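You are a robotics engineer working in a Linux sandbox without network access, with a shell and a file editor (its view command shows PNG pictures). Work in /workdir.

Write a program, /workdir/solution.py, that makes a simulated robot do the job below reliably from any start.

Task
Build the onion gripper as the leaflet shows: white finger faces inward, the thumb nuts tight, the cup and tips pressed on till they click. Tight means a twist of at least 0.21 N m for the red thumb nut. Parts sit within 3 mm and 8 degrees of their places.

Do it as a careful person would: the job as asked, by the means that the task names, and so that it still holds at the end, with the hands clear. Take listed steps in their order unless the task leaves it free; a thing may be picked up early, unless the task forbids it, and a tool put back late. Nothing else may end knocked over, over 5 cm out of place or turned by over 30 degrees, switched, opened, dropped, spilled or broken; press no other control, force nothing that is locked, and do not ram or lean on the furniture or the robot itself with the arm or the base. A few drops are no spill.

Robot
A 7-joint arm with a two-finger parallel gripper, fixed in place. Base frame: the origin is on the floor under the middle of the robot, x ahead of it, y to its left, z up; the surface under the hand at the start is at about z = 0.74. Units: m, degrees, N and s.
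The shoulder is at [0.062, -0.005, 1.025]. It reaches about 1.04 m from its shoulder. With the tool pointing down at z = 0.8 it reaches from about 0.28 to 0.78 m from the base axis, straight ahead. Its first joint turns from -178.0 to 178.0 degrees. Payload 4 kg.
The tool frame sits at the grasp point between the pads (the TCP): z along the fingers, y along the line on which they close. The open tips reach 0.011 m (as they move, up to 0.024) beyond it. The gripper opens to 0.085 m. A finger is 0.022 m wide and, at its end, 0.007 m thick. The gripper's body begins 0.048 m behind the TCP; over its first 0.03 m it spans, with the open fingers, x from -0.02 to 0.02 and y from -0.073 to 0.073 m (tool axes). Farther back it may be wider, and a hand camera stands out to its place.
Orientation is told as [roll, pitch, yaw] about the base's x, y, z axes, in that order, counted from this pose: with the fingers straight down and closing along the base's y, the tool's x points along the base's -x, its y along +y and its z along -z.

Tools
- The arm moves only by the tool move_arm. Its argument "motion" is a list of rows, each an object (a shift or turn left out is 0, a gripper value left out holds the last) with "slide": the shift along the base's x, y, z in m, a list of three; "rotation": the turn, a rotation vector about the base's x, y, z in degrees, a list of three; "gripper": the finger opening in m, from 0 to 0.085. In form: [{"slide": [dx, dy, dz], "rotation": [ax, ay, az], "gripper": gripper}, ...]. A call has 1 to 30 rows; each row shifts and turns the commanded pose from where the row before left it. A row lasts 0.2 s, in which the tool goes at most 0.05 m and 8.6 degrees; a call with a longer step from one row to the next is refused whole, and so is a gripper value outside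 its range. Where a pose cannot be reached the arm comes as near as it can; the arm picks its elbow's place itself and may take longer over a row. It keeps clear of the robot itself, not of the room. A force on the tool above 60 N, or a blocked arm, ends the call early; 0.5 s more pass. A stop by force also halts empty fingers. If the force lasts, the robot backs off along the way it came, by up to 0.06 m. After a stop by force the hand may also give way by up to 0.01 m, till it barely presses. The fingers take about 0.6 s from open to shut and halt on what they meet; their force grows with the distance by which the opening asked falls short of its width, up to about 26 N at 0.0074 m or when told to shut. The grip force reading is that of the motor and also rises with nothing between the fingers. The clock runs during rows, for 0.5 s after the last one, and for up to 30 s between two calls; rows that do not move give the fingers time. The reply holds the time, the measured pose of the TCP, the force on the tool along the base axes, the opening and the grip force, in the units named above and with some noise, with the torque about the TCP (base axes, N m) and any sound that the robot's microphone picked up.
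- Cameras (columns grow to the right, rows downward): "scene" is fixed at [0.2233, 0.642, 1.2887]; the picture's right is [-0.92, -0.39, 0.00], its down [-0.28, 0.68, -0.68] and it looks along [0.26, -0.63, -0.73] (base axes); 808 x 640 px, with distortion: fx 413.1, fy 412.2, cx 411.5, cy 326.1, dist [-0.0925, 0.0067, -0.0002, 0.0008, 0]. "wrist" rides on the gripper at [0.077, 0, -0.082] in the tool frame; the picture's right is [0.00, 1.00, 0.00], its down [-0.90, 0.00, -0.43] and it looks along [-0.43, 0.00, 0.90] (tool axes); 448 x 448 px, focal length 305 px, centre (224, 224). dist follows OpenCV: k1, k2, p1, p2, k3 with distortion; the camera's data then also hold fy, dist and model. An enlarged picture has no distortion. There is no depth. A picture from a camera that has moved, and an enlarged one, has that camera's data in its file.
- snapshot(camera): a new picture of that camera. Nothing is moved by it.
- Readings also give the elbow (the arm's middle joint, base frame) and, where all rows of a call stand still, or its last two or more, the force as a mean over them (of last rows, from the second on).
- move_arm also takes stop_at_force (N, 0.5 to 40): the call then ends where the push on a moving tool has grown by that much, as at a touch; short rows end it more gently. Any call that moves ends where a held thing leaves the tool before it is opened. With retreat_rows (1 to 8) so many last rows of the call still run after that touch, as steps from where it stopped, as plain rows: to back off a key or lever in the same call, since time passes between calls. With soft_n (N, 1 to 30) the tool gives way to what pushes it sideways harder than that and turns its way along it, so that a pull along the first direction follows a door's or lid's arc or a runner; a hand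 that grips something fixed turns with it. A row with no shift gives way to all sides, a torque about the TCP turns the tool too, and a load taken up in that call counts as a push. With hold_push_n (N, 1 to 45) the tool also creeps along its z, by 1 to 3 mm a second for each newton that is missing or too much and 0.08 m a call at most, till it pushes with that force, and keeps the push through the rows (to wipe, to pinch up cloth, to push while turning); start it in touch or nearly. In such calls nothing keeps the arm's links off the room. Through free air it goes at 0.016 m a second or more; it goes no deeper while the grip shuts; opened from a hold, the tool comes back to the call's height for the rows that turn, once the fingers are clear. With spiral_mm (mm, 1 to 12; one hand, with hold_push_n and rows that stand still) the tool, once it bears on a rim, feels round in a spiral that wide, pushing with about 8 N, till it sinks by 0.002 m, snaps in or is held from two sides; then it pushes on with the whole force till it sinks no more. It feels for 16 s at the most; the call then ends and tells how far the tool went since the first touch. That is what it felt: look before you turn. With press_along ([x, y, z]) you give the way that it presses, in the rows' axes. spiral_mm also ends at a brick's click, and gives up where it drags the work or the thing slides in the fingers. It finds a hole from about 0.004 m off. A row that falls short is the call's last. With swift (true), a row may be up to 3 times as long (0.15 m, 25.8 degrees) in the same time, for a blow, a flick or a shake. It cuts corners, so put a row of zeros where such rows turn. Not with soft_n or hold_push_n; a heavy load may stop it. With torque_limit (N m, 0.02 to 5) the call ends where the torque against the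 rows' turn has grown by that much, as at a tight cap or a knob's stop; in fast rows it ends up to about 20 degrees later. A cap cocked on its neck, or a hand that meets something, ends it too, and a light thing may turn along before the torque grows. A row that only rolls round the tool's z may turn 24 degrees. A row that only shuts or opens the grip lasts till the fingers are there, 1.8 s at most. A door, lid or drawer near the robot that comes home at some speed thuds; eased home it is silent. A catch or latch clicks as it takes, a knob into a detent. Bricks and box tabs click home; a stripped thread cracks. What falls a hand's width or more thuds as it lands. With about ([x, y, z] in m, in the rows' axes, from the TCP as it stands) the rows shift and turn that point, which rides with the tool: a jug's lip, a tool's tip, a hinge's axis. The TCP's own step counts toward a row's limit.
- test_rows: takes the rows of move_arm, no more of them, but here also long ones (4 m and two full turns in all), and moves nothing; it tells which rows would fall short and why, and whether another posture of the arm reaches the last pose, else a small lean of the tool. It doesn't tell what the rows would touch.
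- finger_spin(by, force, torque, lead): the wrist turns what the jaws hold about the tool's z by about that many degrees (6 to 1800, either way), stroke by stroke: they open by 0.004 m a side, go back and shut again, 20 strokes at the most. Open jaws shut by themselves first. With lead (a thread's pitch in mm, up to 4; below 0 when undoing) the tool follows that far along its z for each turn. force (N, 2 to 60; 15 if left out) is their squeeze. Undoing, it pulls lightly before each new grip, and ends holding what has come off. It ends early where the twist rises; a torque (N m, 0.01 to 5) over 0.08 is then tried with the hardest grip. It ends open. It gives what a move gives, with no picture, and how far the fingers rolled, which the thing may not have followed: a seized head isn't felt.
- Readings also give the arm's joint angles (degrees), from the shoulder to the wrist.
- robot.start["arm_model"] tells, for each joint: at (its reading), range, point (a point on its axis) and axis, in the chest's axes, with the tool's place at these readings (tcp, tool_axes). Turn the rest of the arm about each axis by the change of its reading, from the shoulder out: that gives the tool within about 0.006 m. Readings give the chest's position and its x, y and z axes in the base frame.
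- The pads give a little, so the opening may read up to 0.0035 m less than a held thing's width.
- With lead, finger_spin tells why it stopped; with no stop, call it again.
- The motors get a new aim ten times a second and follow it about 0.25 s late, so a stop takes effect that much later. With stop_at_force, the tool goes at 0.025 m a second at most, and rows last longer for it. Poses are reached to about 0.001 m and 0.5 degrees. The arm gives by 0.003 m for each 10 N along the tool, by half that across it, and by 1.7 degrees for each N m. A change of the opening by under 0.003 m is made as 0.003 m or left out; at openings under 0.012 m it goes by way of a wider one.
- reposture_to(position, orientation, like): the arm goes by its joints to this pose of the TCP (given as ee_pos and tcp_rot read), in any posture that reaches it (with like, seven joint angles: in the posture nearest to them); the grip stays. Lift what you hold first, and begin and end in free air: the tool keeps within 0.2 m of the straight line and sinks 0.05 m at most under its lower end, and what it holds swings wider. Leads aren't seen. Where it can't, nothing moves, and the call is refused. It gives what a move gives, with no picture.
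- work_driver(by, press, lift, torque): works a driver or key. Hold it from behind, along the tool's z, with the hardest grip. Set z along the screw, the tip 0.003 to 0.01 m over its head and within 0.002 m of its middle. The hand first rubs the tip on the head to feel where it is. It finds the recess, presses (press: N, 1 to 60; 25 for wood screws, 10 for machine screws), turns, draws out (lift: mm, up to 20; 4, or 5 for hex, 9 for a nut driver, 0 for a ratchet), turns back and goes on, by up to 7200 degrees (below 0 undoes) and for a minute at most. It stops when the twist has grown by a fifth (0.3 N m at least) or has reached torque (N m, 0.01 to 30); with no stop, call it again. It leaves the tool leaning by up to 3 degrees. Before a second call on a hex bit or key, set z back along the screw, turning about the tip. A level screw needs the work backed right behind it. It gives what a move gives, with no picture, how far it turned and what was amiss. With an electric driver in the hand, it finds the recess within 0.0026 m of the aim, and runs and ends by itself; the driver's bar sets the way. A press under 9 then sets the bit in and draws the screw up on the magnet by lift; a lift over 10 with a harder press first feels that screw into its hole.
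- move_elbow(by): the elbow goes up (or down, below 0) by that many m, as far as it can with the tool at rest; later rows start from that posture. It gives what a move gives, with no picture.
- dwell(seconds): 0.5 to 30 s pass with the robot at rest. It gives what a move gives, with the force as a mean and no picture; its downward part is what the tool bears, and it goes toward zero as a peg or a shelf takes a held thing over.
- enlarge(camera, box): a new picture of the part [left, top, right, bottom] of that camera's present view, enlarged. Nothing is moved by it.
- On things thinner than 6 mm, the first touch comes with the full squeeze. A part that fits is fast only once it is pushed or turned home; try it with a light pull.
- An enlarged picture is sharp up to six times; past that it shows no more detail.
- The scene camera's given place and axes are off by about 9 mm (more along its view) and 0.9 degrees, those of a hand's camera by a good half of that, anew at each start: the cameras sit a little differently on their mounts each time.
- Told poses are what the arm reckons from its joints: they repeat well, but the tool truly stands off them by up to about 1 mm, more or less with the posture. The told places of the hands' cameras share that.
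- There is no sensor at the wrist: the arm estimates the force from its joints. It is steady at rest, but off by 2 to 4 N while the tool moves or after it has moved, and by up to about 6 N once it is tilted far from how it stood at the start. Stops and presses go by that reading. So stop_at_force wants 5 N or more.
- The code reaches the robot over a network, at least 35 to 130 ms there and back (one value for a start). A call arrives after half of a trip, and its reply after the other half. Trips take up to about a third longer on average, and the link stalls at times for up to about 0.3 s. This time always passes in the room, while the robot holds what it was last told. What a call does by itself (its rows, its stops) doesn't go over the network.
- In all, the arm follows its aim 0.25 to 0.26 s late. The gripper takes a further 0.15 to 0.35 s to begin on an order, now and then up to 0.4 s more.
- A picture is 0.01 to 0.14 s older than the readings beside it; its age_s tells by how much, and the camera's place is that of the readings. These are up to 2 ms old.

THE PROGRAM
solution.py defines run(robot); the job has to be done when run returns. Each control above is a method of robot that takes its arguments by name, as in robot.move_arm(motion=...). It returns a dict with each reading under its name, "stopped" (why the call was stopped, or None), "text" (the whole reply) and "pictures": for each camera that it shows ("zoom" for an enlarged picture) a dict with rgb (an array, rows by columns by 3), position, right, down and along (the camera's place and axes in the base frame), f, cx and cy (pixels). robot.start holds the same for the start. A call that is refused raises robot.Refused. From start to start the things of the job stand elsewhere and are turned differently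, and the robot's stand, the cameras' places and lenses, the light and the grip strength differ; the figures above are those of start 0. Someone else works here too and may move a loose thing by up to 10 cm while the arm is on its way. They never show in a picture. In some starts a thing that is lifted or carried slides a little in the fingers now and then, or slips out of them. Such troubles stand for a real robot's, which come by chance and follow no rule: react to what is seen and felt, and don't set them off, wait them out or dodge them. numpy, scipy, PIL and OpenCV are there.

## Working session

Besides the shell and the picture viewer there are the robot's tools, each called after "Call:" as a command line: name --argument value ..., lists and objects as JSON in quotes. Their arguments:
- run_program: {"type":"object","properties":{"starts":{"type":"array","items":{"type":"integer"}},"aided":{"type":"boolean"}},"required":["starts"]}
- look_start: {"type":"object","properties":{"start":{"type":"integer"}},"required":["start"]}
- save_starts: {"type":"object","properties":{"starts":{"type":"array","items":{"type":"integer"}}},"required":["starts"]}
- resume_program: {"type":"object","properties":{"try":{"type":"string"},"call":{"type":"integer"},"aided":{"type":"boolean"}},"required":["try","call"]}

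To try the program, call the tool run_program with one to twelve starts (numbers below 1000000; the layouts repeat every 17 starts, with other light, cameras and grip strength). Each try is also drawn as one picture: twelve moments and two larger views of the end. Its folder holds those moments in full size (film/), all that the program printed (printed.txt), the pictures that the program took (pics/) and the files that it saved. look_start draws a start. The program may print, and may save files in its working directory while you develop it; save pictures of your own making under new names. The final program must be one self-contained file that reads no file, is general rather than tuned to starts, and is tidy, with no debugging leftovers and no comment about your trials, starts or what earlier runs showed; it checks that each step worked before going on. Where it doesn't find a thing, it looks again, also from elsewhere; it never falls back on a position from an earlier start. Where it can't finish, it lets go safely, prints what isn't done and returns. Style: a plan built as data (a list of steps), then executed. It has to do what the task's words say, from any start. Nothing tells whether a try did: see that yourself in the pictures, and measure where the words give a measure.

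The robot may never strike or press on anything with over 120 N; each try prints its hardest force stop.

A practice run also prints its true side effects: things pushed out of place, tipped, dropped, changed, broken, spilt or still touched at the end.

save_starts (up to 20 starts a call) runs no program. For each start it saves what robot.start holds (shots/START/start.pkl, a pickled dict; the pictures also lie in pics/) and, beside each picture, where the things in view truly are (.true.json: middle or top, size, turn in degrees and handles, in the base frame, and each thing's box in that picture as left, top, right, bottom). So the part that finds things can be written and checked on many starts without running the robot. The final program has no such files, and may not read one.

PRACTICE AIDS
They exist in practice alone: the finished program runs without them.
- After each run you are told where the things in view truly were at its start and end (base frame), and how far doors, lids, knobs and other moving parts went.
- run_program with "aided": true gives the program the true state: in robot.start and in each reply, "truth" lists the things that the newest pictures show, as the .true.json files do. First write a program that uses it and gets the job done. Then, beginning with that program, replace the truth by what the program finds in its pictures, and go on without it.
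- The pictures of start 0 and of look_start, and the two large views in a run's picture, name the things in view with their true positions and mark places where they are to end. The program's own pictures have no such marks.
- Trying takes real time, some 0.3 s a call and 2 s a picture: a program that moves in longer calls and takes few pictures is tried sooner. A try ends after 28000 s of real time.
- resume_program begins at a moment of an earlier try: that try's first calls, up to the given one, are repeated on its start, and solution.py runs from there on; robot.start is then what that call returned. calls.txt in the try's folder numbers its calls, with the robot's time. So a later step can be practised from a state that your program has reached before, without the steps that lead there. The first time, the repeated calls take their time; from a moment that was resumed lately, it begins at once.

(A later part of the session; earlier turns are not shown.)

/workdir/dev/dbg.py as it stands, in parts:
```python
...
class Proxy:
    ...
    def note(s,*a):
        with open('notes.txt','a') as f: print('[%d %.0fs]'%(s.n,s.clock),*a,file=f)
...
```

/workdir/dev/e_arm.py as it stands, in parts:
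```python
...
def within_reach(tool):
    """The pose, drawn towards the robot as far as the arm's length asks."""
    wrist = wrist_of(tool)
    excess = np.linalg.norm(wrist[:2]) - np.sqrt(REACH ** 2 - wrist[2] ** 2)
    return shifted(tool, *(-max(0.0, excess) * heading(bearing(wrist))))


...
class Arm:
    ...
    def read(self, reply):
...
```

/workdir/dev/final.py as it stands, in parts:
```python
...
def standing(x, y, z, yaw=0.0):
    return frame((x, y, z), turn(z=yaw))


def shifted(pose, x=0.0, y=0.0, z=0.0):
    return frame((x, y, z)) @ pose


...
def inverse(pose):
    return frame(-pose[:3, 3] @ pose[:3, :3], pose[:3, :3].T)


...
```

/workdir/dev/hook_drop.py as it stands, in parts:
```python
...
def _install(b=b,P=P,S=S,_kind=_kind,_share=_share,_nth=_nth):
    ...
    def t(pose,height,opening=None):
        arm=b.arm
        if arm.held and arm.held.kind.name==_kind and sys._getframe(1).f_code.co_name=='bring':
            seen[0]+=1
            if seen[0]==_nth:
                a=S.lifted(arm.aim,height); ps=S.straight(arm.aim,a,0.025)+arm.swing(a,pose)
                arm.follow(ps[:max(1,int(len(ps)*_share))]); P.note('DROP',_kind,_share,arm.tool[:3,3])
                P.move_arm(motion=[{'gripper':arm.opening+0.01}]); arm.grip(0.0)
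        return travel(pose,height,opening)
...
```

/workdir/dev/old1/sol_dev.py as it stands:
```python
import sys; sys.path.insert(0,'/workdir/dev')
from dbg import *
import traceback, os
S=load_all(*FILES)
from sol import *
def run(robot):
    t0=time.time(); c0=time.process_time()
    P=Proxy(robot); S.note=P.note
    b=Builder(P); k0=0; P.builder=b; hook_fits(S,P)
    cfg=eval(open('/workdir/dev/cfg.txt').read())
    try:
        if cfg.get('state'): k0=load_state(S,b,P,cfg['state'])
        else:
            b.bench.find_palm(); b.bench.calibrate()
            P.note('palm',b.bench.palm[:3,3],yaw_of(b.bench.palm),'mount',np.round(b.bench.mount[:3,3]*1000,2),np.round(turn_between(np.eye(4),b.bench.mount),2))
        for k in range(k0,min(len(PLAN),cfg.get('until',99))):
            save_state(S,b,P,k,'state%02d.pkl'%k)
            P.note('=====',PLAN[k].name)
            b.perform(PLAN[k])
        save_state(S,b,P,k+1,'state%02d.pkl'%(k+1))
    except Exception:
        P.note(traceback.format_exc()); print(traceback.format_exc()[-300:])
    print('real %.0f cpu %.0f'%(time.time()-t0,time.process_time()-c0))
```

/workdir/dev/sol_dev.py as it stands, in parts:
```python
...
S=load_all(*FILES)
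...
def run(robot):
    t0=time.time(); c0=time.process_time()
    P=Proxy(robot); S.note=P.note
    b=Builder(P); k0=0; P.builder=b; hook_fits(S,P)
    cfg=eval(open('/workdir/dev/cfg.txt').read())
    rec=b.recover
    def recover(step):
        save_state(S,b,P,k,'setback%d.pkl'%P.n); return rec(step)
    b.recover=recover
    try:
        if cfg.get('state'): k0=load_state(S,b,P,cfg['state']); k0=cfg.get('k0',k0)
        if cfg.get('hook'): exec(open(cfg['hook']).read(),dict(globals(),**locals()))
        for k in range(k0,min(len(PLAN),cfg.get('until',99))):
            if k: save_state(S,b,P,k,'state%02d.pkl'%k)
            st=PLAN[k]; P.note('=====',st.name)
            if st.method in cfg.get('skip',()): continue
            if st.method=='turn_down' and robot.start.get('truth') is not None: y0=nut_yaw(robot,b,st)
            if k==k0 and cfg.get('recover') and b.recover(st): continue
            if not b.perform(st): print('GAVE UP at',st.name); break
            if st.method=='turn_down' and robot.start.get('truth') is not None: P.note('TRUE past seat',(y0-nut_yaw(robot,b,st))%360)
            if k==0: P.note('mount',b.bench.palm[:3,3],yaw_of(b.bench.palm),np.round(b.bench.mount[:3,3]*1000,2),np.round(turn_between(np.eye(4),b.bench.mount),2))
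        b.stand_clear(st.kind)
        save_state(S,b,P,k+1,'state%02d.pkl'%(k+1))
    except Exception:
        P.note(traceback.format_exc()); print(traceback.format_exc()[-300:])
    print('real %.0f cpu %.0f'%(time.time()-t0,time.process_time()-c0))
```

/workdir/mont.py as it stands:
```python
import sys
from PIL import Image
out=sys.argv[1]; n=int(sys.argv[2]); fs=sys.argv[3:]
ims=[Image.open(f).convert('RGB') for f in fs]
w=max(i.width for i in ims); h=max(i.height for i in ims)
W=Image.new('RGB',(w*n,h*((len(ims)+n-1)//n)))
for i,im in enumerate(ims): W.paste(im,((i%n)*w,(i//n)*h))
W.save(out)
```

```bash
cd /workdir; ls runs/034_start9/pics | grep png | tr '\n' ' '; sed -n 1,32p runs/034_start9/notes.txt | cut -c1-170; cat dev/plist.py
```

```text
000_scene.png 000_wrist.png 001_scene.png 005_zoom.png 007_wrist.png 009_wrist.png 012_wrist.png 014_wrist.png 017_wrist.png 019_wrist.png 026_wrist.png 027_scene.png 030_zoom.png 033_zoom.png 035_wrist.png 036_zoom.png 040_zoom.png 042_zoom.png 046_zoom.png 050_wrist.png 053_zoom.png 054_wrist.png 063_zoom.png 064_scene.png 068_zoom.png 071_zoom.png 074_zoom.png 077_zoom.png 081_zoom.png 083_zoom.png 086_wrist.png 087_zoom.png 090_zoom.png 095_zoom.png 099_zoom.png 101_zoom.png 104_zoom.png 106_zoom.png 109_zoom.png 112_zoom.png 115_zoom.png 119_zoom.png 122_zoom.png 126_zoom.png 128_wrist.png 129_zoom.png 133_zoom.png 135_zoom.png 141_zoom.png 153_zoom.png 155_zoom.png 158_wrist.png 159_zoom.png 162_zoom.png 164_zoom.png 167_zoom.png 179_zoom.png 182_zoom.png 185_zoom.png 188_wrist.png 189_zoom.png 192_zoom.png 194_zoom.png 197_zoom.png 209_zoom.png 211_zoom.png 213_wrist.png 214_zoom.png 217_zoom.png 219_zoom.png 223_zoom.png 234_zoom.png 237_zoom.png 239_wrist.png 240_zoom.png 243_zoom.png 246_zoom.png 249_zoom.png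 [0 0s] ===== palm found
[4 6s] palm near [0.5326 0.2457 0.7392] -26.9 1.0
[21 33s] palm [0.11 0.05 0.01] -0.03 0.99
[21 33s] mount [0.53698961 0.24753821 0.73996365] -26.913904798598686 [-2.15 -5.9  -0.12] [-0.05  0.33 -0.02]
[21 33s] STATE state01.pkl call 21
[21 33s] ===== stem in
[27 41s] looked for stem [0.337 0.462] ['tip', 'tip', 'tip', 'tip', 'cup', 'finger', 'finger', 'finger', 'stem']
[30 46s] watch A stem [338.7 462.  744.2] 0.0 single [0.3 0.2 0.8] 0.94
[33 49s] watch B stem [338.9 462.2 744.9] 0.0 single [ 0.  0. -0.] 0.95
[35 51s] watch C stem [338.8 462.1 744.7] 0.0 single [ 0.1 -0.  -0.1] 0.94
[37 53s] gripped stem 0.016 24.9 lean 0.1
[38 53s] held stem [-0.02  0.06  0.   -0.    0.   -0.  ] 0.86 0.016
[41 58s] palm [ 0.37 -0.9  -0.11] 0.02 0.99
[44 60s] held stem [-0.21  0.06  0.45 -0.   -0.12 -0.  ] 0.88 0.016
[45 60s] palm [-0.47  0.84 -0.32] 0.04 0.99
[48 63s] settled [ 0.04  0.17 15.27] [ 0.04 -0.06  0.25]
[49 66s] down [ 0.01 -0.28  1.11] [-0.2  1.4  2.2] True
[52 69s] confirm stem [ 0.2  -0.24  0.61] -0.0 0.96
[52 69s] STATE state02.pkl call 52
[52 69s] ===== sleeve 1 on
[59 79s] looked for sleeve [0.536 0.589] ['finger', 'finger', 'tip', 'finger', 'tip', 'cup', 'finger', 'tip', 'tip']
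[64 86s] looked for sleeve [0.108 0.286] ['finger', 'finger', 'tip', 'finger', 'tip', 'cup', 'finger', 'tip', 'tip']
[69 94s] looked for sleeve [0.746 0.004] ['nut', 'nut', 'nut', 'nut', 'plate', 'sleeve', 'sleeve', 'sleeve', 'finger', 'finger', 'tip', 'finger', 'tip', 'cup', 'finger', 
[72 98s] watch A sleeve [752.3  -6.7 744. ] 0.0 single [0.5 0.  1.5] 0.96
[75 101s] watch B sleeve agreement 0.0
[75 101s] SETBACK sleeve 1 on the sleeve does not stand as it seemed to [ 0.752 -0.007  0.792]
[75 101s] STATE setback75.pkl call 75
[82 109s] guess sleeve 0.31 [ 0.627 -0.094  0.752]
[88 119s] studied sleeve [635.8 -98.8 739.7] lean 81 -135 0.26
[88 119s] guess sleeve 0.37 [ 0.611 -0.078  0.752]
[96 132s] studied sleeve [616.4 -79.1 739.1] lean 84 -133 0.3
[96 132s] guess sleeve 0.38 [ 0.597 -0.064  0.752]
import sys,glob,json,os
for fn in sorted(glob.glob('/workdir/runs/%s/pics/*.json'%sys.argv[1]),key=lambda f:int(os.path.basename(f).split('_')[0])):
    n=int(os.path.basename(fn).split('_')[0])
    if 'true' in fn or not int(sys.argv[2])<=n<=int(sys.argv[3]): continue
    d=json.load(open(fn)); print(os.path.basename(fn)[:-5],[round(v,2) for v in d['position']],round(d['f']),end='; ')
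```

```bash
cd /workdir; p=runs/034_start9/pics; python3 mont.py pics/a.png 3 $p/083_zoom.png $p/095_zoom.png $p/099_zoom.png
```

```text
(no output)
```

View /workdir/pics/a.png

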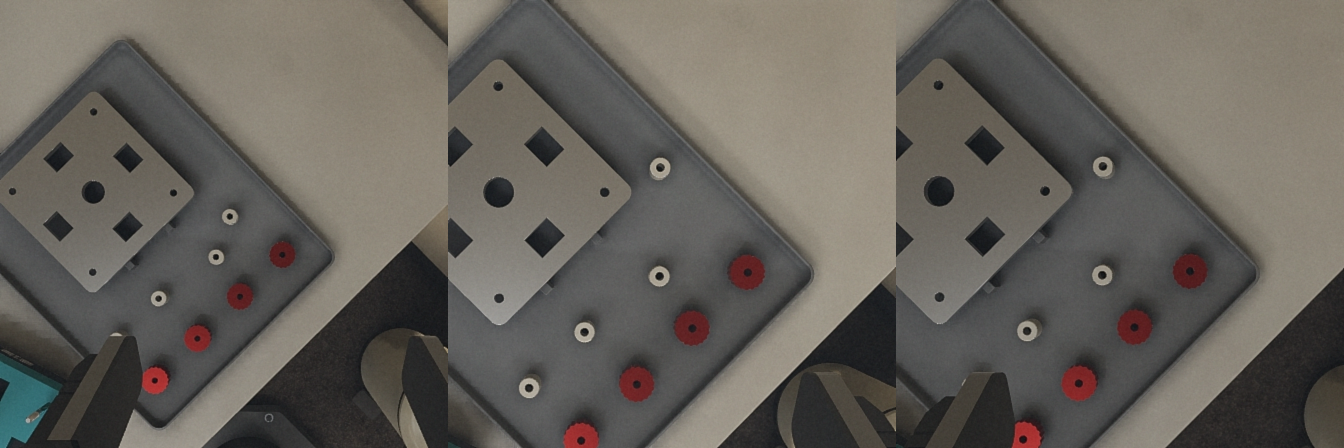

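```bash
cd /workdir; python3 - <<'E'
s=open('dev/hook_drop.py').read()
s=s.replace("""            if seen[0]==_nth:
""","""            if seen[0]==_nth and _share=='palm':
                be=b.bench; old=be.palm; be.palm=S.shifted(old,0.04,-0.045)@S.standing(0,0,0,17); P.note('PALM SHIFT')
                pose=S.within_reach(be.palm@S.inverse(old)@pose)
            elif seen[0]==_nth:
""")
open('dev/hook_drop.py','w').write(s)
d={5:('stem',0.3,1,2),6:('stem',0.8,1,2),7:('finger',0.2,1,10),8:('finger','palm',3,10),9:('sleeve',0.1,4,6),10:('finger',0.8,4,10),11:('plate',0.5,1,12),12:('nut','palm',2,19),13:('cup',0.3,1,22),14:('tip',0.85,3,30),15:('nut',0.8,3,19),16:('sleeve',0.85,2,6)}
open('dev/cfg.txt','w').write(repr({'hook':'/workdir/dev/hook_drop.py','drops':d,'skip':('turn_down',)}))
E
cp dev/sol_dev.py solution.py
```

```text
(no output)
```

Call:
run_program --starts '[39,40,41,42,9,44,45,46,47,48,49,50]'

```text
start 39: the program ran to its end; ended at 130 s after 92 calls; force stops 0; side effects: none; picture: runs/041_start39/film.png
truly, at the start (base frame, m): gripper palm middle [0.596, 0.298, 0.774], turned -40.0 degrees; bellows finger middle [0.327, 0.565, 0.791], turned -30.0 degrees; bellows finger middle [0.416, 0.567, 0.791], turned -39.0 degrees; bellows finger middle [0.465, 0.528, 0.791], turned -39.0 degrees; bellows finger middle [0.513, 0.49, 0.791], turned -39.0 degrees; spacer sleeve middle [0.658, 0.146, 0.751], turned -45.0 degrees; spacer sleeve middle [0.701, 0.102, 0.751], turned -45.0 degrees; spacer sleeve middle [0.745, 0.058, 0.751], turned -45.0 degrees; spacer sleeve middle [0.789, 0.014, 0.751], turned -45.0 degrees; suction stem middle [0.386, 0.531, 0.775], turned -19.0 degrees; clamp plate middle [0.811, 0.168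, 0.761], turned -45.0 degrees; red thumb nut middle [0.617, 0.105, 0.752], turned -45.0 degrees; finger tip middle [0.379, 0.47, 0.756], turned 77.0 degrees; red thumb nut middle [0.66, 0.061, 0.752], turned -45.0 degrees; finger tip middle [0.316, 0.497, 0.756], turned 20.0 degrees; red thumb nut middle [0.704, 0.017, 0.752], turned -45.0 degrees
truly, at the end (base frame, m): gripper palm middle [0.596, 0.298, 0.774], turned -40.0 degrees; bellows finger middle [0.327, 0.565, 0.791], turned -30.0 degrees; bellows finger middle [0.416, 0.567, 0.791], turned -39.0 degrees; bellows finger middle [0.465, 0.528, 0.791], turned -39.0 degrees; bellows finger middle [0.513, 0.49, 0.791], turned -39.0 degrees; spacer sleeve middle [0.658, 0.146, 0.751], turned -45.0 degrees; spacer sleeve middle [0.701, 0.102, 0.751], turned -45.0 degrees; spacer sleeve middle [0.745, 0.058, 0.751], turned -45.0 degrees; spacer sleeve middle [0.789, 0.014, 0.751], turned -45.0 degrees; suction stem middle [0.595, 0.298, 0.795], turned -44.0 degrees; clamp plate middle [0.811, 0.168, 0.761], turned -45.0 degrees; red thumb nut middle [0.617, 0.105, 0.752], turned -45.0 degrees; finger tip middle [0.379, 0.47, 0.756], turned 77.0 degrees; red thumb nut middle [0.66, 0.061, 0.752], turned -45.0 degrees; finger tip middle [0.316, 0.497, 0.756], turned 20.0 degrees; red thumb nut middle [0.704, 0.017, 0.752], turned -45.0 degrees
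stem in: the stem slipped out of the hand
real 141 cpu 27

start 40: the program ran to its end; ended at 735 s after 584 calls; force stops 0; side effects: none; picture: runs/041_start40/film.png
truly, at the start (base frame, m): gripper palm middle [0.458, 0.213, 0.774], turned -56.0 degrees; bellows finger middle [0.369, 0.513, 0.791], turned 115.0 degrees; bellows finger middle [0.292, 0.534, 0.791], turned -98.0 degrees; bellows finger middle [0.413, 0.471, 0.791], turned -47.0 degrees; bellows finger middle [0.455, 0.425, 0.791], turned -47.0 degrees; spacer sleeve middle [0.623, 0.108, 0.751], turned -43.0 degrees; spacer sleeve middle [0.669, 0.065, 0.751], turned -43.0 degrees; spacer sleeve middle [0.701, 0.053, 0.751], turned 23.0 degrees; spacer sleeve middle [0.759, -0.019, 0.751], turned -43.0 degrees; suction stem middle [0.305, 0.481, 0.775], turned -47.0 degrees; clamp plate middle [0.776, 0.135, 0.761], turned -43.0 degrees; red thumb nut middle [0.584, 0.066, 0.752], turned -43.0 degrees; finger tip middle [0.253, 0.5, 0.756], turned 165.0 degrees; red thumb nut middle [0.629, 0.023, 0.752], turned -43.0 degrees; finger tip middle [0.317, 0.433, 0.756], turned 56.0 degrees; red thumb nut middle [0.674, -0.019, 0.752], turned -43.0 degrees
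truly, at the end (base frame, m): gripper palm middle [0.458, 0.213, 0.774], turned -56.0 degrees; bellows finger middle [0.43, 0.254, 0.811], turned 34.0 degrees; bellows finger middle [0.487, 0.171, 0.811], turned -146.0 degrees; bellows finger middle [0.417, 0.185, 0.811], turned 124.0 degrees; bellows finger middle [0.499, 0.241, 0.811], turned -56.0 degrees; suction stem middle [0.458, 0.213, 0.795], turned -88.0 degrees; clamp plate middle [0.458, 0.213, 0.793], turned 34.0 degrees; red thumb nut middle [0.378, 0.228, 0.81], turned -54.0 degrees; finger tip middle [0.253, 0.5, 0.756], turned 165.0 degrees; red thumb nut middle [0.443, 0.132, 0.81], turned 35.0 degrees; finger tip middle [0.317, 0.433, 0.756], turned 56.0 degrees; red thumb nut middle [0.473, 0.293, 0.81], turned 36.0 degrees; finger tip middle [0.311, 0.376, 0.756], turned -47.0 degrees; red thumb nut middle [0.539, 0.197, 0.81], turned -22.0 degrees; finger tip middle [0.353, 0.33, 0.756], turned -47.0 degrees; suction cup middle [0.373, 0.408, 0.759], turned -47.0 degrees
sleeve 4 on: the sleeve does not stand as it seemed to
nut 3 on: the nut slipped out of the hand
real 701 cpu 88

start 41: the program ran to its end; ended at 529 s after 461 calls; force stops 0; side effects: none; picture: runs/041_start41/film.png
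truly, at the start (base frame, m): gripper palm middle [0.515, 0.166, 0.774], turned 78.0 degrees; bellows finger middle [0.366, 0.493, 0.791], turned -144.0 degrees; bellows finger middle [0.3, 0.446, 0.791], turned -59.0 degrees; bellows finger middle [0.455, 0.43, 0.791], turned -45.0 degrees; bellows finger middle [0.499, 0.386, 0.791], turned -45.0 degrees; spacer sleeve middle [0.658, 0.075, 0.751], turned -45.0 degrees; spacer sleeve middle [0.701, 0.031, 0.751], turned -45.0 degrees; spacer sleeve middle [0.745, -0.012, 0.751], turned -45.0 degrees; spacer sleeve middle [0.816, -0.066, 0.751], turned -55.0 degrees; suction stem middle [0.347, 0.406, 0.775], turned 152.0 degrees; clamp plate middle [0.811, 0.097, 0.761], turned -45.0 degrees; red thumb nut middle [0.617, 0.034, 0.752], turned -45.0 degrees; finger tip middle [0.268, 0.418, 0.756], turned -45.0 degrees; red thumb nut middle [0.66, -0.01, 0.752], turned -45.0 degrees; finger tip middle [0.296, 0.386, 0.756], turned -150.0 degrees; red thumb nut middle [0.704, -0.053, 0.752], turned -45.0 degrees
truly, at the end (base frame, m): gripper palm middle [0.515, 0.166, 0.774], turned 78.0 degrees; bellows finger middle [0.466, 0.176, 0.811], turned 78.0 degrees; bellows finger middle [0.505, 0.117, 0.811], turned 168.0 degrees; bellows finger middle [0.564, 0.156, 0.811], turned -102.0 degrees; bellows finger middle [0.526, 0.215, 0.811], turned -12.0 degrees; suction stem middle [0.515, 0.166, 0.795], turned 80.0 degrees; clamp plate middle [0.516, 0.166, 0.793], turned -12.0 degrees; red thumb nut middle [0.447, 0.121, 0.81], turned -12.0 degrees; finger tip middle [0.268, 0.418, 0.756], turned -45.0 degrees; red thumb nut middle [0.584, 0.211, 0.81], turned -12.0 degrees; finger tip middle [0.296, 0.386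, 0.756], turned -150.0 degrees; red thumb nut middle [0.47, 0.235, 0.81], turned -101.0 degrees; finger tip middle [0.356, 0.331, 0.756], turned -45.0 degrees; red thumb nut middle [0.56, 0.098, 0.81], turned -78.0 degrees; finger tip middle [0.4, 0.287, 0.756], turned -45.0 degrees; suction cup middle [0.515, 0.166, 0.833], turned -101.0 degrees
cup on: the cup slipped out of the hand
real 566 cpu 59

start 42: the program ran to its end; ended at 0 s after 0 calls; force stops 0; side effects: none; picture: runs/041_start42/film.png
truly, at the start (base frame, m): gripper palm middle [0.403, 0.216, 0.774], turned 128.0 degrees; bellows finger middle [0.188, 0.513, 0.791], turned -4.0 degrees; bellows finger middle [0.256, 0.477, 0.791], turned 58.0 degrees; bellows finger middle [0.351, 0.47, 0.791], turned -45.0 degrees; bellows finger middle [0.394, 0.426, 0.791], turned -45.0 degrees; spacer sleeve middle [0.551, 0.111, 0.751], turned -45.0 degrees; spacer sleeve middle [0.595, 0.067, 0.751], turned -45.0 degrees; spacer sleeve middle [0.625, 0.023, 0.751], turned -178.0 degrees; spacer sleeve middle [0.666, -0.025, 0.751], turned 124.0 degrees; suction stem middle [0.319, 0.591, 0.771], turned -54.0 degrees; clamp plate middle [0.705, 0.133, 0.761], turned -45.0 degrees; red thumb nut middle [0.511, 0.069, 0.752], turned -45.0 degrees; finger tip middle [0.286, 0.551, 0.756], turned -174.0 degrees; red thumb nut middle [0.554, 0.026, 0.752], turned -45.0 degrees; finger tip middle [0.298, 0.456, 0.756], turned -176.0 degrees; red thumb nut middle [0.598, -0.018, 0.752], turned -45.0 degrees
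truly, at the end (base frame, m): gripper palm middle [0.403, 0.216, 0.774], turned 128.0 degrees; bellows finger middle [0.188, 0.513, 0.791], turned -4.0 degrees; bellows finger middle [0.256, 0.477, 0.791], turned 58.0 degrees; bellows finger middle [0.351, 0.47, 0.791], turned -45.0 degrees; bellows finger middle [0.394, 0.426, 0.791], turned -45.0 degrees; spacer sleeve middle [0.551, 0.111, 0.751], turned -45.0 degrees; spacer sleeve middle [0.595, 0.067, 0.751], turned -45.0 degrees; spacer sleeve middle [0.625, 0.023, 0.751], turned -178.0 degrees; spacer sleeve middle [0.666, -0.025, 0.751], turned 124.0 degrees; suction stem middle [0.319, 0.591, 0.771], turned -54.0 degrees; clamp plate middle [0.705, 0.133, 0.761], turned -45.0 degrees; red thumb nut middle [0.511, 0.069, 0.752], turned -45.0 degrees; finger tip middle [0.286, 0.551, 0.756], turned -174.0 degrees; red thumb nut middle [0.554, 0.026, 0.752], turned -45.0 degrees; finger tip middle [0.298, 0.456, 0.756], turned -176.0 degrees; red thumb nut middle [0.598, -0.018, 0.752], turned -45.0 degrees
Traceback (most recent call last):
  File "solution.py", line 21, in run
    if cfg.get('hook'): exec(open(cfg['hook']).read(),dict(globals(),**locals()))
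                        ~~~~^^^^^^^^^^^^^^^^^^^^^^^^^^^^^^^^^^^^^^^^^^^^^^^^^^^^^
  File "<string>", line 3, in <module>
KeyError: 1

real 0 cpu 0

start 9: the program ran to its end; ended at 256 s after 213 calls; force stops 0; side effects: none; picture: runs/041_start9/film.png
truly, at the start (base frame, m): gripper palm middle [0.537, 0.247, 0.774], turned -27.0 degrees; bellows finger middle [0.283, 0.491, 0.791], turned 100.0 degrees; bellows finger middle [0.383, 0.522, 0.791], turned -46.0 degrees; bellows finger middle [0.426, 0.477, 0.791], turned -46.0 degrees; bellows finger middle [0.469, 0.432, 0.791], turned -46.0 degrees; spacer sleeve middle [0.622, 0.11, 0.751], turned -45.0 degrees; spacer sleeve middle [0.666, 0.066, 0.751], turned -45.0 degrees; spacer sleeve middle [0.71, 0.007, 0.751], turned -134.0 degrees; spacer sleeve middle [0.752, -0.007, 0.751], turned -166.0 degrees; suction stem middle [0.339, 0.462, 0.775], turned 65.0 degrees; clamp plate middle [0.776, 0.132, 0.761], turned -45.0 degrees; red thumb nut middle [0.581, 0.069, 0.752], turned -45.0 degrees; finger tip middle [0.239, 0.471, 0.756], turned -46.0 degrees; red thumb nut middle [0.625, 0.025, 0.752], turned -45.0 degrees; finger tip middle [0.319, 0.548, 0.756], turned 10.0 degrees; red thumb nut middle [0.669, -0.018, 0.752], turned -45.0 degrees
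truly, at the end (base frame, m): gripper palm middle [0.537, 0.247, 0.774], turned -27.0 degrees; bellows finger middle [0.283, 0.491, 0.791], turned 100.0 degrees; bellows finger middle [0.383, 0.522, 0.791], turned -46.0 degrees; bellows finger middle [0.426, 0.477, 0.791], turned -46.0 degrees; bellows finger middle [0.469, 0.432, 0.791], turned -46.0 degrees; spacer sleeve middle [0.459, 0.222, 0.783], turned -37.0 degrees; spacer sleeve middle [0.563, 0.169, 0.783], turned -73.0 degrees; spacer sleeve middle [0.512, 0.325, 0.783], turned -100.0 degrees; spacer sleeve middle [0.615, 0.273, 0.783], turned -123.0 degrees; suction stem middle [0.536, 0.247, 0.795], turned 69.0 degrees; clamp plate middle [0.776, 0.132, 0.761], turned -45.0 degrees; red thumb nut middle [0.581, 0.069, 0.752], turned -45.0 degrees; finger tip middle [0.239, 0.471, 0.756], turned -46.0 degrees; red thumb nut middle [0.625, 0.025, 0.752], turned -45.0 degrees; finger tip middle [0.319, 0.548, 0.756], turned 10.0 degrees; finger tip middle [0.324, 0.381, 0.756], turned -46.0 degrees
sleeve 4 on: the sleeve slipped out of the hand
real 268 cpu 31

start 44: the program ran to its end; ended at 379 s after 308 calls; force stops 0; side effects: none; picture: runs/041_start44/film.png
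truly, at the start (base frame, m): gripper palm middle [0.548, 0.135, 0.774], turned 37.0 degrees; bellows finger middle [0.445, 0.473, 0.787], turned -28.0 degrees; bellows finger middle [0.392, 0.398, 0.791], turned -164.0 degrees; bellows finger middle [0.457, 0.364, 0.791], turned -45.0 degrees; bellows finger middle [0.5, 0.32, 0.791], turned -45.0 degrees; spacer sleeve middle [0.658, 0.005, 0.751], turned -45.0 degrees; spacer sleeve middle [0.701, -0.039, 0.751], turned -45.0 degrees; spacer sleeve middle [0.804, -0.153, 0.751], turned 88.0 degrees; spacer sleeve middle [0.711, -0.075, 0.751], turned -150.0 degrees; suction stem middle [0.315, 0.373, 0.775], turned -4.0 degrees; clamp plate middle [0.811, 0.026, 0.761], turned -45.0 degrees; red thumb nut middle [0.617, -0.037, 0.752], turned -45.0 degrees; finger tip middle [0.27, 0.352, 0.756], turned -45.0 degrees; red thumb nut middle [0.66, -0.08, 0.752], turned -45.0 degrees; finger tip middle [0.365, 0.332, 0.756], turned 95.0 degrees; red thumb nut middle [0.704, -0.124, 0.752], turned -45.0 degrees
truly, at the end (base frame, m): gripper palm middle [0.548, 0.135, 0.774], turned 37.0 degrees; bellows finger middle [0.578, 0.095, 0.811], turned -143.0 degrees; bellows finger middle [0.518, 0.175, 0.811], turned 36.0 degrees; bellows finger middle [0.588, 0.165, 0.811], turned -53.0 degrees; bellows finger middle [0.508, 0.105, 0.811], turned 126.0 degrees; spacer sleeve middle [0.56, 0.216, 0.783], turned -23.0 degrees; spacer sleeve middle [0.467, 0.147, 0.783], turned 22.0 degrees; spacer sleeve middle [0.629, 0.123, 0.783], turned 122.0 degrees; spacer sleeve middle [0.536, 0.054, 0.783], turned 171.0 degrees; suction stem middle [0.548, 0.135, 0.795], turned -42.0 degrees; clamp plate middle [0.811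, 0.026, 0.761], turned -45.0 degrees; red thumb nut middle [0.617, -0.037, 0.752], turned -45.0 degrees; finger tip middle [0.27, 0.352, 0.756], turned -45.0 degrees; red thumb nut middle [0.661, -0.08, 0.752], turned -45.0 degrees; finger tip middle [0.365, 0.332, 0.756], turned 95.0 degrees; red thumb nut middle [0.704, -0.124, 0.752], turned -45.0 degrees
finger 1 in: the finger slipped out of the hand
real 381 cpu 50

start 45: the program ran to its end; ended at 0 s after 0 calls; force stops 0; side effects: none; picture: runs/041_start45/film.png
truly, at the start (base frame, m): gripper palm middle [0.59, 0.249, 0.774], turned -21.0 degrees; bellows finger middle [0.39, 0.55, 0.791], turned 0.0 degrees; bellows finger middle [0.433, 0.526, 0.791], turned -45.0 degrees; bellows finger middle [0.492, 0.47, 0.791], turned -45.0 degrees; bellows finger middle [0.536, 0.426, 0.791], turned -45.0 degrees; spacer sleeve middle [0.693, 0.111, 0.751], turned -45.0 degrees; spacer sleeve middle [0.737, 0.067, 0.751], turned -45.0 degrees; spacer sleeve middle [0.781, 0.023, 0.751], turned -45.0 degrees; spacer sleeve middle [0.856, -0.032, 0.751], turned 94.0 degrees; suction stem middle [0.384, 0.476, 0.775], turned -45.0 degrees; clamp plate middle [0.846, 0.133, 0.761], turned -45.0 degrees; red thumb nut middle [0.652, 0.07, 0.752], turned -45.0 degrees; finger tip middle [0.336, 0.498, 0.756], turned 24.0 degrees; red thumb nut middle [0.696, 0.026, 0.752], turned -45.0 degrees; finger tip middle [0.379, 0.417, 0.756], turned -153.0 degrees; red thumb nut middle [0.74, -0.018, 0.752], turned -45.0 degrees
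truly, at the end (base frame, m): gripper palm middle [0.59, 0.249, 0.774], turned -21.0 degrees; bellows finger middle [0.39, 0.55, 0.791], turned 0.0 degrees; bellows finger middle [0.433, 0.526, 0.791], turned -45.0 degrees; bellows finger middle [0.492, 0.47, 0.791], turned -45.0 degrees; bellows finger middle [0.536, 0.426, 0.791], turned -45.0 degrees; spacer sleeve middle [0.693, 0.111, 0.751], turned -45.0 degrees; spacer sleeve middle [0.737, 0.067, 0.751], turned -45.0 degrees; spacer sleeve middle [0.781, 0.023, 0.751], turned -45.0 degrees; spacer sleeve middle [0.856, -0.032, 0.751], turned 94.0 degrees; suction stem middle [0.384, 0.476, 0.775], turned -45.0 degrees; clamp plate middle [0.846, 0.133, 0.761], turned -45.0 degrees; red thumb nut middle [0.652, 0.07, 0.752], turned -45.0 degrees; finger tip middle [0.336, 0.498, 0.756], turned 24.0 degrees; red thumb nut middle [0.696, 0.026, 0.752], turned -45.0 degrees; finger tip middle [0.379, 0.417, 0.756], turned -153.0 degrees; red thumb nut middle [0.74, -0.018, 0.752], turned -45.0 degrees
Traceback (most recent call last):
  File "solution.py", line 21, in run
    if cfg.get('hook'): exec(open(cfg['hook']).read(),dict(globals(),**locals()))
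                        ~~~~^^^^^^^^^^^^^^^^^^^^^^^^^^^^^^^^^^^^^^^^^^^^^^^^^^^^^
  File "<string>", line 3, in <module>
KeyError: 1

real 0 cpu 0

start 46: the program ran to its end; ended at 674 s after 517 calls; force stops 0; side effects: none; picture: runs/041_start46/film.png
truly, at the start (base frame, m): gripper palm middle [0.461, 0.28, 0.774], turned 146.0 degrees; bellows finger middle [0.292, 0.586, 0.791], turned 1.0 degrees; bellows finger middle [0.406, 0.605, 0.791], turned -57.0 degrees; bellows finger middle [0.421, 0.54, 0.791], turned -45.0 degrees; bellows finger middle [0.465, 0.497, 0.791], turned -45.0 degrees; spacer sleeve middle [0.611, 0.168, 0.751], turned -44.0 degrees; spacer sleeve middle [0.656, 0.125, 0.751], turned -44.0 degrees; spacer sleeve middle [0.678, 0.08, 0.751], turned 132.0 degrees; spacer sleeve middle [0.746, 0.04, 0.751], turned -44.0 degrees; suction stem middle [0.31, 0.52, 0.775], turned 170.0 degrees; clamp plate middle [0.764, 0.194, 0.761], turned -44.0 degrees; red thumb nut middle [0.571, 0.126, 0.752], turned -44.0 degrees; finger tip middle [0.361, 0.696, 0.752], turned -86.0 degrees; red thumb nut middle [0.616, 0.083, 0.752], turned -44.0 degrees; finger tip middle [0.314, 0.641, 0.756], turned -13.0 degrees; red thumb nut middle [0.661, 0.04, 0.752], turned -44.0 degrees
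truly, at the end (base frame, m): gripper palm middle [0.461, 0.28, 0.774], turned 146.0 degrees; bellows finger middle [0.42, 0.309, 0.811], turned 56.0 degrees; bellows finger middle [0.433, 0.239, 0.811], turned 146.0 degrees; bellows finger middle [0.502, 0.253, 0.811], turned -124.0 degrees; bellows finger middle [0.489, 0.322, 0.811], turned -35.0 degrees; suction stem middle [0.461, 0.28, 0.795], turned 149.0 degrees; clamp plate middle [0.462, 0.28, 0.793], turned 56.0 degrees; red thumb nut middle [0.38, 0.265, 0.81], turned -58.0 degrees; finger tip middle [0.361, 0.696, 0.752], turned -86.0 degrees; red thumb nut middle [0.476, 0.2, 0.81], turned 32.0 degrees; finger tip middle [0.314, 0.641, 0.756], turned -13.0 degrees; red thumb nut middle [0.446, 0.361, 0.81], turned 58.0 degrees; finger tip middle [0.322, 0.441, 0.756], turned -45.0 degrees; red thumb nut middle [0.542, 0.296, 0.81], turned -22.0 degrees; finger tip middle [0.366, 0.398, 0.756], turned -45.0 degrees; suction cup middle [0.461, 0.28, 0.833], turned -41.0 degrees
finger 3 in: the finger did not go in
cup on: the cup slipped out of the hand
real 713 cpu 69

start 47: the program ran to its end; ended at 534 s after 474 calls; force stops 0; side effects: none; picture: runs/041_start47/film.png
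truly, at the start (base frame, m): gripper palm middle [0.473, 0.261, 0.774], turned -165.0 degrees; bellows finger middle [0.302, 0.524, 0.791], turned 126.0 degrees; bellows finger middle [0.215, 0.545, 0.791], turned 45.0 degrees; bellows finger middle [0.346, 0.486, 0.791], turned -47.0 degrees; bellows finger middle [0.389, 0.441, 0.791], turned -47.0 degrees; spacer sleeve middle [0.551, 0.111, 0.751], turned -45.0 degrees; spacer sleeve middle [0.595, 0.067, 0.751], turned -45.0 degrees; spacer sleeve middle [0.639, 0.023, 0.751], turned -45.0 degrees; spacer sleeve middle [0.681, -0.046, 0.751], turned -133.0 degrees; suction stem middle [0.239, 0.496, 0.775], turned -47.0 degrees; clamp plate middle [0.705, 0.133, 0.761], turned -45.0 degrees; red thumb nut middle [0.511, 0.069, 0.752], turned -45.0 degrees; finger tip middle [0.266, 0.457, 0.756], turned 67.0 degrees; red thumb nut middle [0.554, 0.026, 0.752], turned -45.0 degrees; finger tip middle [0.19, 0.483, 0.756], turned -37.0 degrees; red thumb nut middle [0.598, -0.018, 0.752], turned -45.0 degrees
truly, at the end (base frame, m): gripper palm middle [0.473, 0.261, 0.774], turned -165.0 degrees; bellows finger middle [0.424, 0.248, 0.811], turned 105.0 degrees; bellows finger middle [0.461, 0.309, 0.811], turned 15.0 degrees; bellows finger middle [0.521, 0.274, 0.811], turned -75.0 degrees; bellows finger middle [0.485, 0.213, 0.811], turned -165.0 degrees; suction stem middle [0.472, 0.261, 0.795], turned -107.0 degrees; clamp plate middle [0.473, 0.261, 0.793], turned -75.0 degrees; red thumb nut middle [0.544, 0.219, 0.81], turned -97.0 degrees; finger tip middle [0.266, 0.457, 0.756], turned 67.0 degrees; red thumb nut middle [0.432, 0.19, 0.81], turned 15.0 degrees; finger tip middle [0.19,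 0.483, 0.756], turned -37.0 degrees; red thumb nut middle [0.514, 0.332, 0.81], turned 15.0 degrees; finger tip middle [0.244, 0.39, 0.756], turned -47.0 degrees; red thumb nut middle [0.402, 0.302, 0.81], turned -75.0 degrees; finger tip middle [0.287, 0.345, 0.756], turned -47.0 degrees; suction cup middle [0.472, 0.261, 0.833], turned 9.0 degrees
cup on: the cup slipped out of the hand
real 556 cpu 60

start 48: the program ran to its end; ended at 523 s after 385 calls; force stops 0; side effects: none; picture: runs/041_start48/film.png
truly, at the start (base frame, m): gripper palm middle [0.458, -0.229, 0.774], turned -98.0 degrees; bellows finger middle [0.572, 0.104, 0.791], turned -80.0 degrees; bellows finger middle [0.545, 0.052, 0.791], turned -90.0 degrees; bellows finger middle [0.545, -0.01, 0.791], turned -90.0 degrees; bellows finger middle [0.544, -0.072, 0.791], turned -90.0 degrees; spacer sleeve middle [0.418, -0.412, 0.751], turned -90.0 degrees; spacer sleeve middle [0.418, -0.474, 0.751], turned -90.0 degrees; spacer sleeve middle [0.418, -0.536, 0.751], turned -90.0 degrees; spacer sleeve middle [0.425, -0.627, 0.751], turned 99.0 degrees; suction stem middle [0.47, 0.127, 0.775], turned -143.0 degrees; clamp plate middle [0.542, -0.505, 0.761], turned -90.0 degrees; red thumb nut middle [0.36, -0.412, 0.752], turned -90.0 degrees; finger tip middle [0.396, 0.055, 0.756], turned 177.0 degrees; red thumb nut middle [0.36, -0.474, 0.752], turned -90.0 degrees; finger tip middle [0.463, 0.067, 0.756], turned 111.0 degrees; red thumb nut middle [0.36, -0.536, 0.752], turned -90.0 degrees
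truly, at the end (base frame, m): gripper palm middle [0.458, -0.229, 0.774], turned -98.0 degrees; bellows finger middle [0.507, -0.237, 0.811], turned -98.0 degrees; bellows finger middle [0.462, -0.202, 0.79], turned -3.0 degrees; bellows finger middle [0.408, -0.223, 0.811], turned 82.0 degrees; bellows finger middle [0.464, -0.179, 0.811], turned -8.0 degrees; spacer sleeve middle [0.409, -0.163, 0.783], turned -70.0 degrees; spacer sleeve middle [0.393, -0.278, 0.783], turned -62.0 degrees; spacer sleeve middle [0.524, -0.18, 0.783], turned -38.0 degrees; spacer sleeve middle [0.508, -0.295, 0.783], turned 120.0 degrees; suction stem middle [0.457, -0.229, 0.795], turned 178.0 degrees; clamp plate middle [0.542, -0.505, 0.761], turned -90.0 degrees; finger tip middle [0.396, 0.055, 0.756], turned 177.0 degrees; finger tip middle [0.463, 0.067, 0.756], turned 111.0 degrees; finger tip middle [0.405, -0.009, 0.756], turned -90.0 degrees; finger tip middle [0.404, -0.071, 0.756], turned -90.0 degrees; suction cup middle [0.473, -0.028, 0.759], turned -90.0 degrees
finger 4 in: the finger slipped out of the hand
finger 4 in: it found no way there; nothing moved
finger 4 in: it found no way there; nothing moved
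finger 4 in: it found no way there; nothing moved
finger 4 in: it found no way there; nothing moved
finger 4 in: it found no way there; nothing moved
GAVE UP at finger 4 in
real 534 cpu 75

start 49: the program ran to its end; ended at 1178 s after 778 calls; force stops 0; side effects: none; picture: runs/041_start49/film.png
truly, at the start (base frame, m): gripper palm middle [0.605, 0.169, 0.774], turned -147.0 degrees; bellows finger middle [0.386, 0.403, 0.791], turned 148.0 degrees; bellows finger middle [0.484, 0.5, 0.791], turned -40.0 degrees; bellows finger middle [0.532, 0.46, 0.791], turned -40.0 degrees; bellows finger middle [0.579, 0.421, 0.791], turned -40.0 degrees; spacer sleeve middle [0.728, 0.075, 0.751], turned -45.0 degrees; spacer sleeve middle [0.772, 0.031, 0.751], turned -45.0 degrees; spacer sleeve middle [0.796, -0.006, 0.751], turned -92.0 degrees; spacer sleeve middle [0.837, -0.049, 0.751], turned -116.0 degrees; suction stem middle [0.443, 0.432, 0.775], turned -125.0 degrees; clamp plate middle [0.882, 0.097, 0.761], turned -45.0 degrees; red thumb nut middle [0.687, 0.034, 0.752], turned -45.0 degrees; finger tip middle [0.435, 0.54, 0.756], turned -129.0 degrees; red thumb nut middle [0.731, -0.01, 0.752], turned -45.0 degrees; finger tip middle [0.399, 0.507, 0.756], turned 0.0 degrees; red thumb nut middle [0.775, -0.054, 0.752], turned -45.0 degrees
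truly, at the end (base frame, m): gripper palm middle [0.605, 0.169, 0.774], turned -147.0 degrees; bellows finger middle [0.578, 0.211, 0.811], turned 33.0 degrees; bellows finger middle [0.648, 0.196, 0.811], turned -57.0 degrees; bellows finger middle [0.564, 0.142, 0.811], turned 123.0 degrees; bellows finger middle [0.633, 0.128, 0.811], turned -147.0 degrees; suction stem middle [0.605, 0.169, 0.795], turned -152.0 degrees; clamp plate middle [0.606, 0.168, 0.793], turned 33.0 degrees; red thumb nut middle [0.588, 0.089, 0.81], turned 33.0 degrees; finger tip middle [0.545, 0.235, 0.752], turned 44.0 degrees; red thumb nut middle [0.622, 0.249, 0.81], turned 33.0 degrees; finger tip middle [0.578, 0.211, 0.862], turned -28.0 degrees; red thumb nut middle [0.525, 0.186, 0.81], turned -57.0 degrees; finger tip middle [0.648, 0.196, 0.862], turned -142.0 degrees; red thumb nut middle [0.685, 0.152, 0.81], turned 108.0 degrees; finger tip middle [0.564, 0.142, 0.862], turned -126.0 degrees; suction cup middle [0.605, 0.169, 0.833], turned -97.0 degrees
tip 3 on: the tip slipped out of the hand
tip 4 on: the hand met something beside the tip
tip 4 on: the hand met something beside the tip
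tip 4 on: the hand met something beside the tip
tip 4 on: the hand met something beside the tip
tip 4 on: the hand met something beside the tip
tip 4 on: the hand met something beside the tip
GAVE UP at tip 4 on
real 1307 cpu 293

start 50: the program ran to its end; ended at 317 s after 252 calls; force stops 0; side effects: none; picture: runs/041_start50/film.png
truly, at the start (base frame, m): gripper palm middle [0.583, 0.4, 0.774], turned -34.0 degrees; bellows finger middle [0.331, 0.655, 0.791], turned 53.0 degrees; bellows finger middle [0.421, 0.61, 0.791], turned -48.0 degrees; bellows finger middle [0.457, 0.576, 0.791], turned -45.0 degrees; bellows finger middle [0.5, 0.532, 0.791], turned -45.0 degrees; spacer sleeve middle [0.658, 0.217, 0.751], turned -45.0 degrees; spacer sleeve middle [0.701, 0.173, 0.751], turned -45.0 degrees; spacer sleeve middle [0.763, 0.107, 0.751], turned 116.0 degrees; spacer sleeve middle [0.789, 0.085, 0.751], turned -45.0 degrees; suction stem middle [0.278, 0.598, 0.775], turned 61.0 degrees; clamp plate middle [0.811, 0.239, 0.761], turned -45.0 degrees; red thumb nut middle [0.617, 0.176, 0.752], turned -45.0 degrees; finger tip middle [0.343, 0.527, 0.756], turned 153.0 degrees; red thumb nut middle [0.66, 0.132, 0.752], turned -45.0 degrees; finger tip middle [0.408, 0.68, 0.756], turned -112.0 degrees; red thumb nut middle [0.704, 0.088, 0.752], turned -45.0 degrees
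truly, at the end (base frame, m): gripper palm middle [0.583, 0.4, 0.774], turned -34.0 degrees; bellows finger middle [0.331, 0.655, 0.791], turned 53.0 degrees; bellows finger middle [0.421, 0.61, 0.791], turned -48.0 degrees; bellows finger middle [0.457, 0.576, 0.791], turned -45.0 degrees; bellows finger middle [0.5, 0.532, 0.791], turned -45.0 degrees; spacer sleeve middle [0.663, 0.415, 0.783], turned -19.0 degrees; spacer sleeve middle [0.567, 0.48, 0.783], turned 22.0 degrees; spacer sleeve middle [0.503, 0.384, 0.783], turned 146.0 degrees; spacer sleeve middle [0.599, 0.319, 0.783], turned -19.0 degrees; suction stem middle [0.583, 0.399, 0.795], turned 27.0 degrees; clamp plate middle [0.811, 0.239, 0.761], turned -45.0 degrees; red thumb nut middle [0.617, 0.176, 0.752], turned -45.0 degrees; finger tip middle [0.343, 0.527, 0.756], turned 153.0 degrees; red thumb nut middle [0.66, 0.132, 0.752], turned -45.0 degrees; finger tip middle [0.408, 0.68, 0.756], turned -112.0 degrees; red thumb nut middle [0.704, 0.088, 0.752], turned -45.0 degrees
sleeve 2 on: the sleeve does not stand as it seemed to
sleeve 2 on: the sleeve slipped out of the hand
real 311 cpu 36
```

```bash
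cd /workdir; grep -n "SETBACK\|centred\|DROP" runs/041_start48/notes.txt | cut -c1-160 | head; tail -4 runs/041_start48/trace.txt | cut -c1-220; echo; grep -A14 -B12 "did not go in" runs/041_start46/notes.txt | cut -c1-160; echo; grep -A34 "===== tip 4 on" runs/041_start49/notes.txt | cut -c1-160; grep -l "PALM SHIFT" runs/041*/notes.txt
```

```text
7:[26 45s] centred [20.8, -7.2, -7.9, 121.6, 5.3, 40.4, -14.2] [ 30.  11.   0. 120.   0.  41. -12.]
25:[74 109s] centred [-51.2, 11.2, 3.8, 102.0, 3.6, 41.9, -9.1] [-54.  14.   0. 104.   0.  43.  -8.]
126:[286 378s] DROP finger 0.8 [ 0.5062 -0.1865  0.9666]
128:[288 380s] SETBACK finger 4 in the finger slipped out of the hand [ 0.506 -0.187  0.966]
133:[302 396s] centred [-69.6, 8.2, -11.5, 106.2, -11.9, 42.7, 30.2] [-59.   8.   0. 108.   0.  45.  24.]
139:[326 447s] centred [-70.3, 8.5, -12.3, 105.8, -11.5, 43.0, 30.1] [-59.  10.   0. 108.   0.  47.  24.]
141:[336 463s] centred [14.3, 7.2, 2.0, 107.4, 5.1, 39.9, -11.3] [ 13.  10.   0. 106.   0.  41.  -8.]
143:[342 473s] centred [-52.1, 11.2, 2.8, 102.1, 3.8, 41.6, -9.5] [-54.  12.   0. 103.   0.  42.  -8.]
149:[374 516s] SETBACK finger 4 in it found no way there; nothing moved [ 0.695 -0.287  1.033]
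151:[377 518s] SETBACK finger 4 in it found no way there; nothing moved [ 0.695 -0.287  1.033]
379 move_arm 1 {} [0.6944, -0.2871, 1.0339] [0.2, 25.7, 151.5] [-1.3, -0.3, -1.0] 0.0851 [-175.5, -59.9, -87.5, 60.6, -77.3, 84.1, 30.8] 
381 move_arm 1 {} [0.6945, -0.287, 1.0339] [0.2, 25.7, 151.5] [-1.3, -0.4, -1.1] 0.0851 [-175.5, -59.9, -87.5, 60.6, -77.3, 84.1, 30.8] 
383 move_arm 1 {} [0.6945, -0.287, 1.0339] [0.2, 25.7, 151.5] [-1.3, -0.4, -1.0] 0.0851 [-175.5, -59.9, -87.5, 60.6, -77.3, 84.1, 30.8] 
385 move_arm 1 {} [0.6945, -0.287, 1.0339] [0.2, 25.7, 151.5] [-1.5, -0.3, -1.1] 0.0851 [-175.5, -59.9, -87.5, 60.6, -77.3, 84.1, 30.8] 

[241 312s] watch B finger [292.1 586.6 744.6] 1.2 single [-0.2 -0.1 -0.1] 0.98
[243 315s] watch C finger [292.1 586.7 744.5] 1.4 single [0.6 0.  0.4] 0.96
[245 317s] gripped finger 0.016 36.0 lean 0.2
[246 317s] held finger [ 0.01 -0.33  0.   -0.    0.   -0.02] 0.86 0.016
[249 322s] palm [ 0.4  -0.32 -0.27] -0.03 0.99
[252 325s] held finger [ 0.1  -0.05 -9.31  0.    0.27  0.11] 0.41 0.0157
[252 325s]    slid [ -0.12   0.37 -17.69  -0.    -0.11   0.4 ] 0.66
[253 325s] palm [-0.2   0.31 -0.06] 0.02 1.0
[254 326s] settled [-0.22 -0.29 14.94] [0.12 0.16 0.29]
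[255 328s] down [-0.66 -0.07 10.6 ] [ 0.9 -1.3  1.3] True
[256 345s] felt [-0.12  0.83  9.9 ] [-0.1 -3.   8.6] None
[257 362s] felt [1.03 1.14 8.51] [1.8 1.2 6.4] None
[257 362s] SETBACK finger 3 in the finger did not go in [0.42  0.308 0.876]
[257 362s] STATE setback257.pkl call 257
[265 378s] palm near [0.4615 0.2808 0.7395] -34.2 1.0
[271 385s] guess finger 0.74 [0.276 0.59  0.744]
[277 398s] studied finger [278.5 585.8 791.3] lean 0 0 0.97
[280 406s] watch A finger [278.6 585.6 744.3] 0.9 single [0.  0.  0.1] 1.0
[283 409s] watch B finger [278.6 585.6 744.4] 0.9 single [-0.   0.2  0.2] 1.0
[285 412s] watch C finger [278.5 585.7 744.5] 1.0 single [-0.1  0.   0.2] 0.96
[287 414s] gripped finger 0.0203 35.4 lean 0.3
[288 414s] held finger [-0.09  0.16 -0.    0.   -0.   -0.14] 0.95 0.0203
[291 419s] palm [-0.05 -0.49 -0.62] -0.03 0.94
[294 421s] held finger [-0.01  0.08 -0.21  0.34  0.   -0.05] 0.74 0.0203
[294 421s]    slid [-0.01  0.05 -0.34  0.36  0.   -0.06] 0.75
[295 421s] palm [-0.02  0.28 -0.12] 0.02 0.95
[296 423s] settled [-0.21  0.13 14.95] [0.27 0.23 0.2 ]

[607 775s] ===== tip 4 on
[609 783s] centred [14.5, 30.0, -2.1, 68.7, 1.0, 81.1, -73.6] [ 16.  34.   0.  70.   0.  84. -73.]
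[611 786s] stand up tip [0.545 0.234 0.753] lean 0 cost -13.9 hold 5.7 tool 30 77 -> [0.485 0.334 0.744] 0 30 190
[618 820s] refit [-0.2  0.1 -0.3]
[624 826s] descent stopped [ 10.31  -3.44 -18.24   0.74   0.4    0.45]
[624 826s] SETBACK tip 4 on the hand met something beside the tip [0.544 0.244 0.79 ]
[624 826s] STATE setback624.pkl call 624
[631 835s] guess tip 0.77 [0.544 0.236 0.744]
[639 846s] studied tip [545.  234.4 752.3] lean 0 0 0.75
[642 853s] stand up tip [0.545 0.234 0.752] lean 0 cost -13.9 hold 5.7 tool 30 77 -> [0.505 0.354 0.744] 0 30 189
[649 888s] refit [-0.1  0.2 -0.1]
[655 894s] descent stopped [  7.06  -1.51 -13.9    0.69   0.1   -0.15]
[655 894s] SETBACK tip 4 on the hand met something beside the tip [0.542 0.243 0.784]
[655 894s] STATE setback655.pkl call 655
[662 904s] guess tip 0.8 [0.543 0.236 0.744]
[670 915s] studied tip [545.  234.8 752.1] lean 0 0 0.76
[673 923s] stand up tip [0.545 0.235 0.752] lean 0 cost -13.9 hold 5.7 tool 30 77 -> [0.485 0.335 0.744] 0 30 190
[680 958s] refit [-0.1 -0.  -0.2]
[686 964s] descent stopped [ 7.660e+00 -8.000e-01 -1.533e+01  9.000e-02  0.000e+00  1.000e-02]
[686 964s] SETBACK tip 4 on the hand met something beside the tip [0.541 0.243 0.785]
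[686 964s] STATE setback686.pkl call 686
[689 971s] centred [51.2, 35.8, 16.0, 66.8, 20.6, 83.1, -101.3] [  43.   42.    0.   68.    0.   80. -103.]
[694 976s] guess tip 0.79 [0.544 0.234 0.744]
[702 986s] studied tip [545.2 234.8 752.5] lean 0 0 0.76
[705 994s] stand up tip [0.545 0.235 0.753] lean 0 cost -13.9 hold 5.7 tool 30 77 -> [0.485 0.335 0.744] 0 30 190
[712 1030s] refit [-0.2 -0.  -0.1]
[718 1036s] descent stopped [  9.01  -3.33 -17.9    0.95   0.4    0.26]
[718 1036s] SETBACK tip 4 on the hand met something beside the tip [0.543 0.244 0.789]
[718 1036s] STATE setback718.pkl call 718
[724 1045s] guess tip 0.8 [0.543 0.236 0.744]
[732 1055s] studied tip [545.1 234.6 752.2] lean 0 0 0.73
[734 1062s] stand up tip [0.545 0.235 0.752] lean 0 cost -13.9 hold 5.7 tool 30 77 -> [0.485 0.335 0.744] 0 30 190
[741 1098s] refit [-0.3  0.1  0. ]
[747 1104s] descent stopped [  5.09  -0.82 -10.95   0.24   0.1    0.1 ]
[747 1104s] SETBACK tip 4 on the hand met something beside the tip [0.541 0.243 0.78 ]
```

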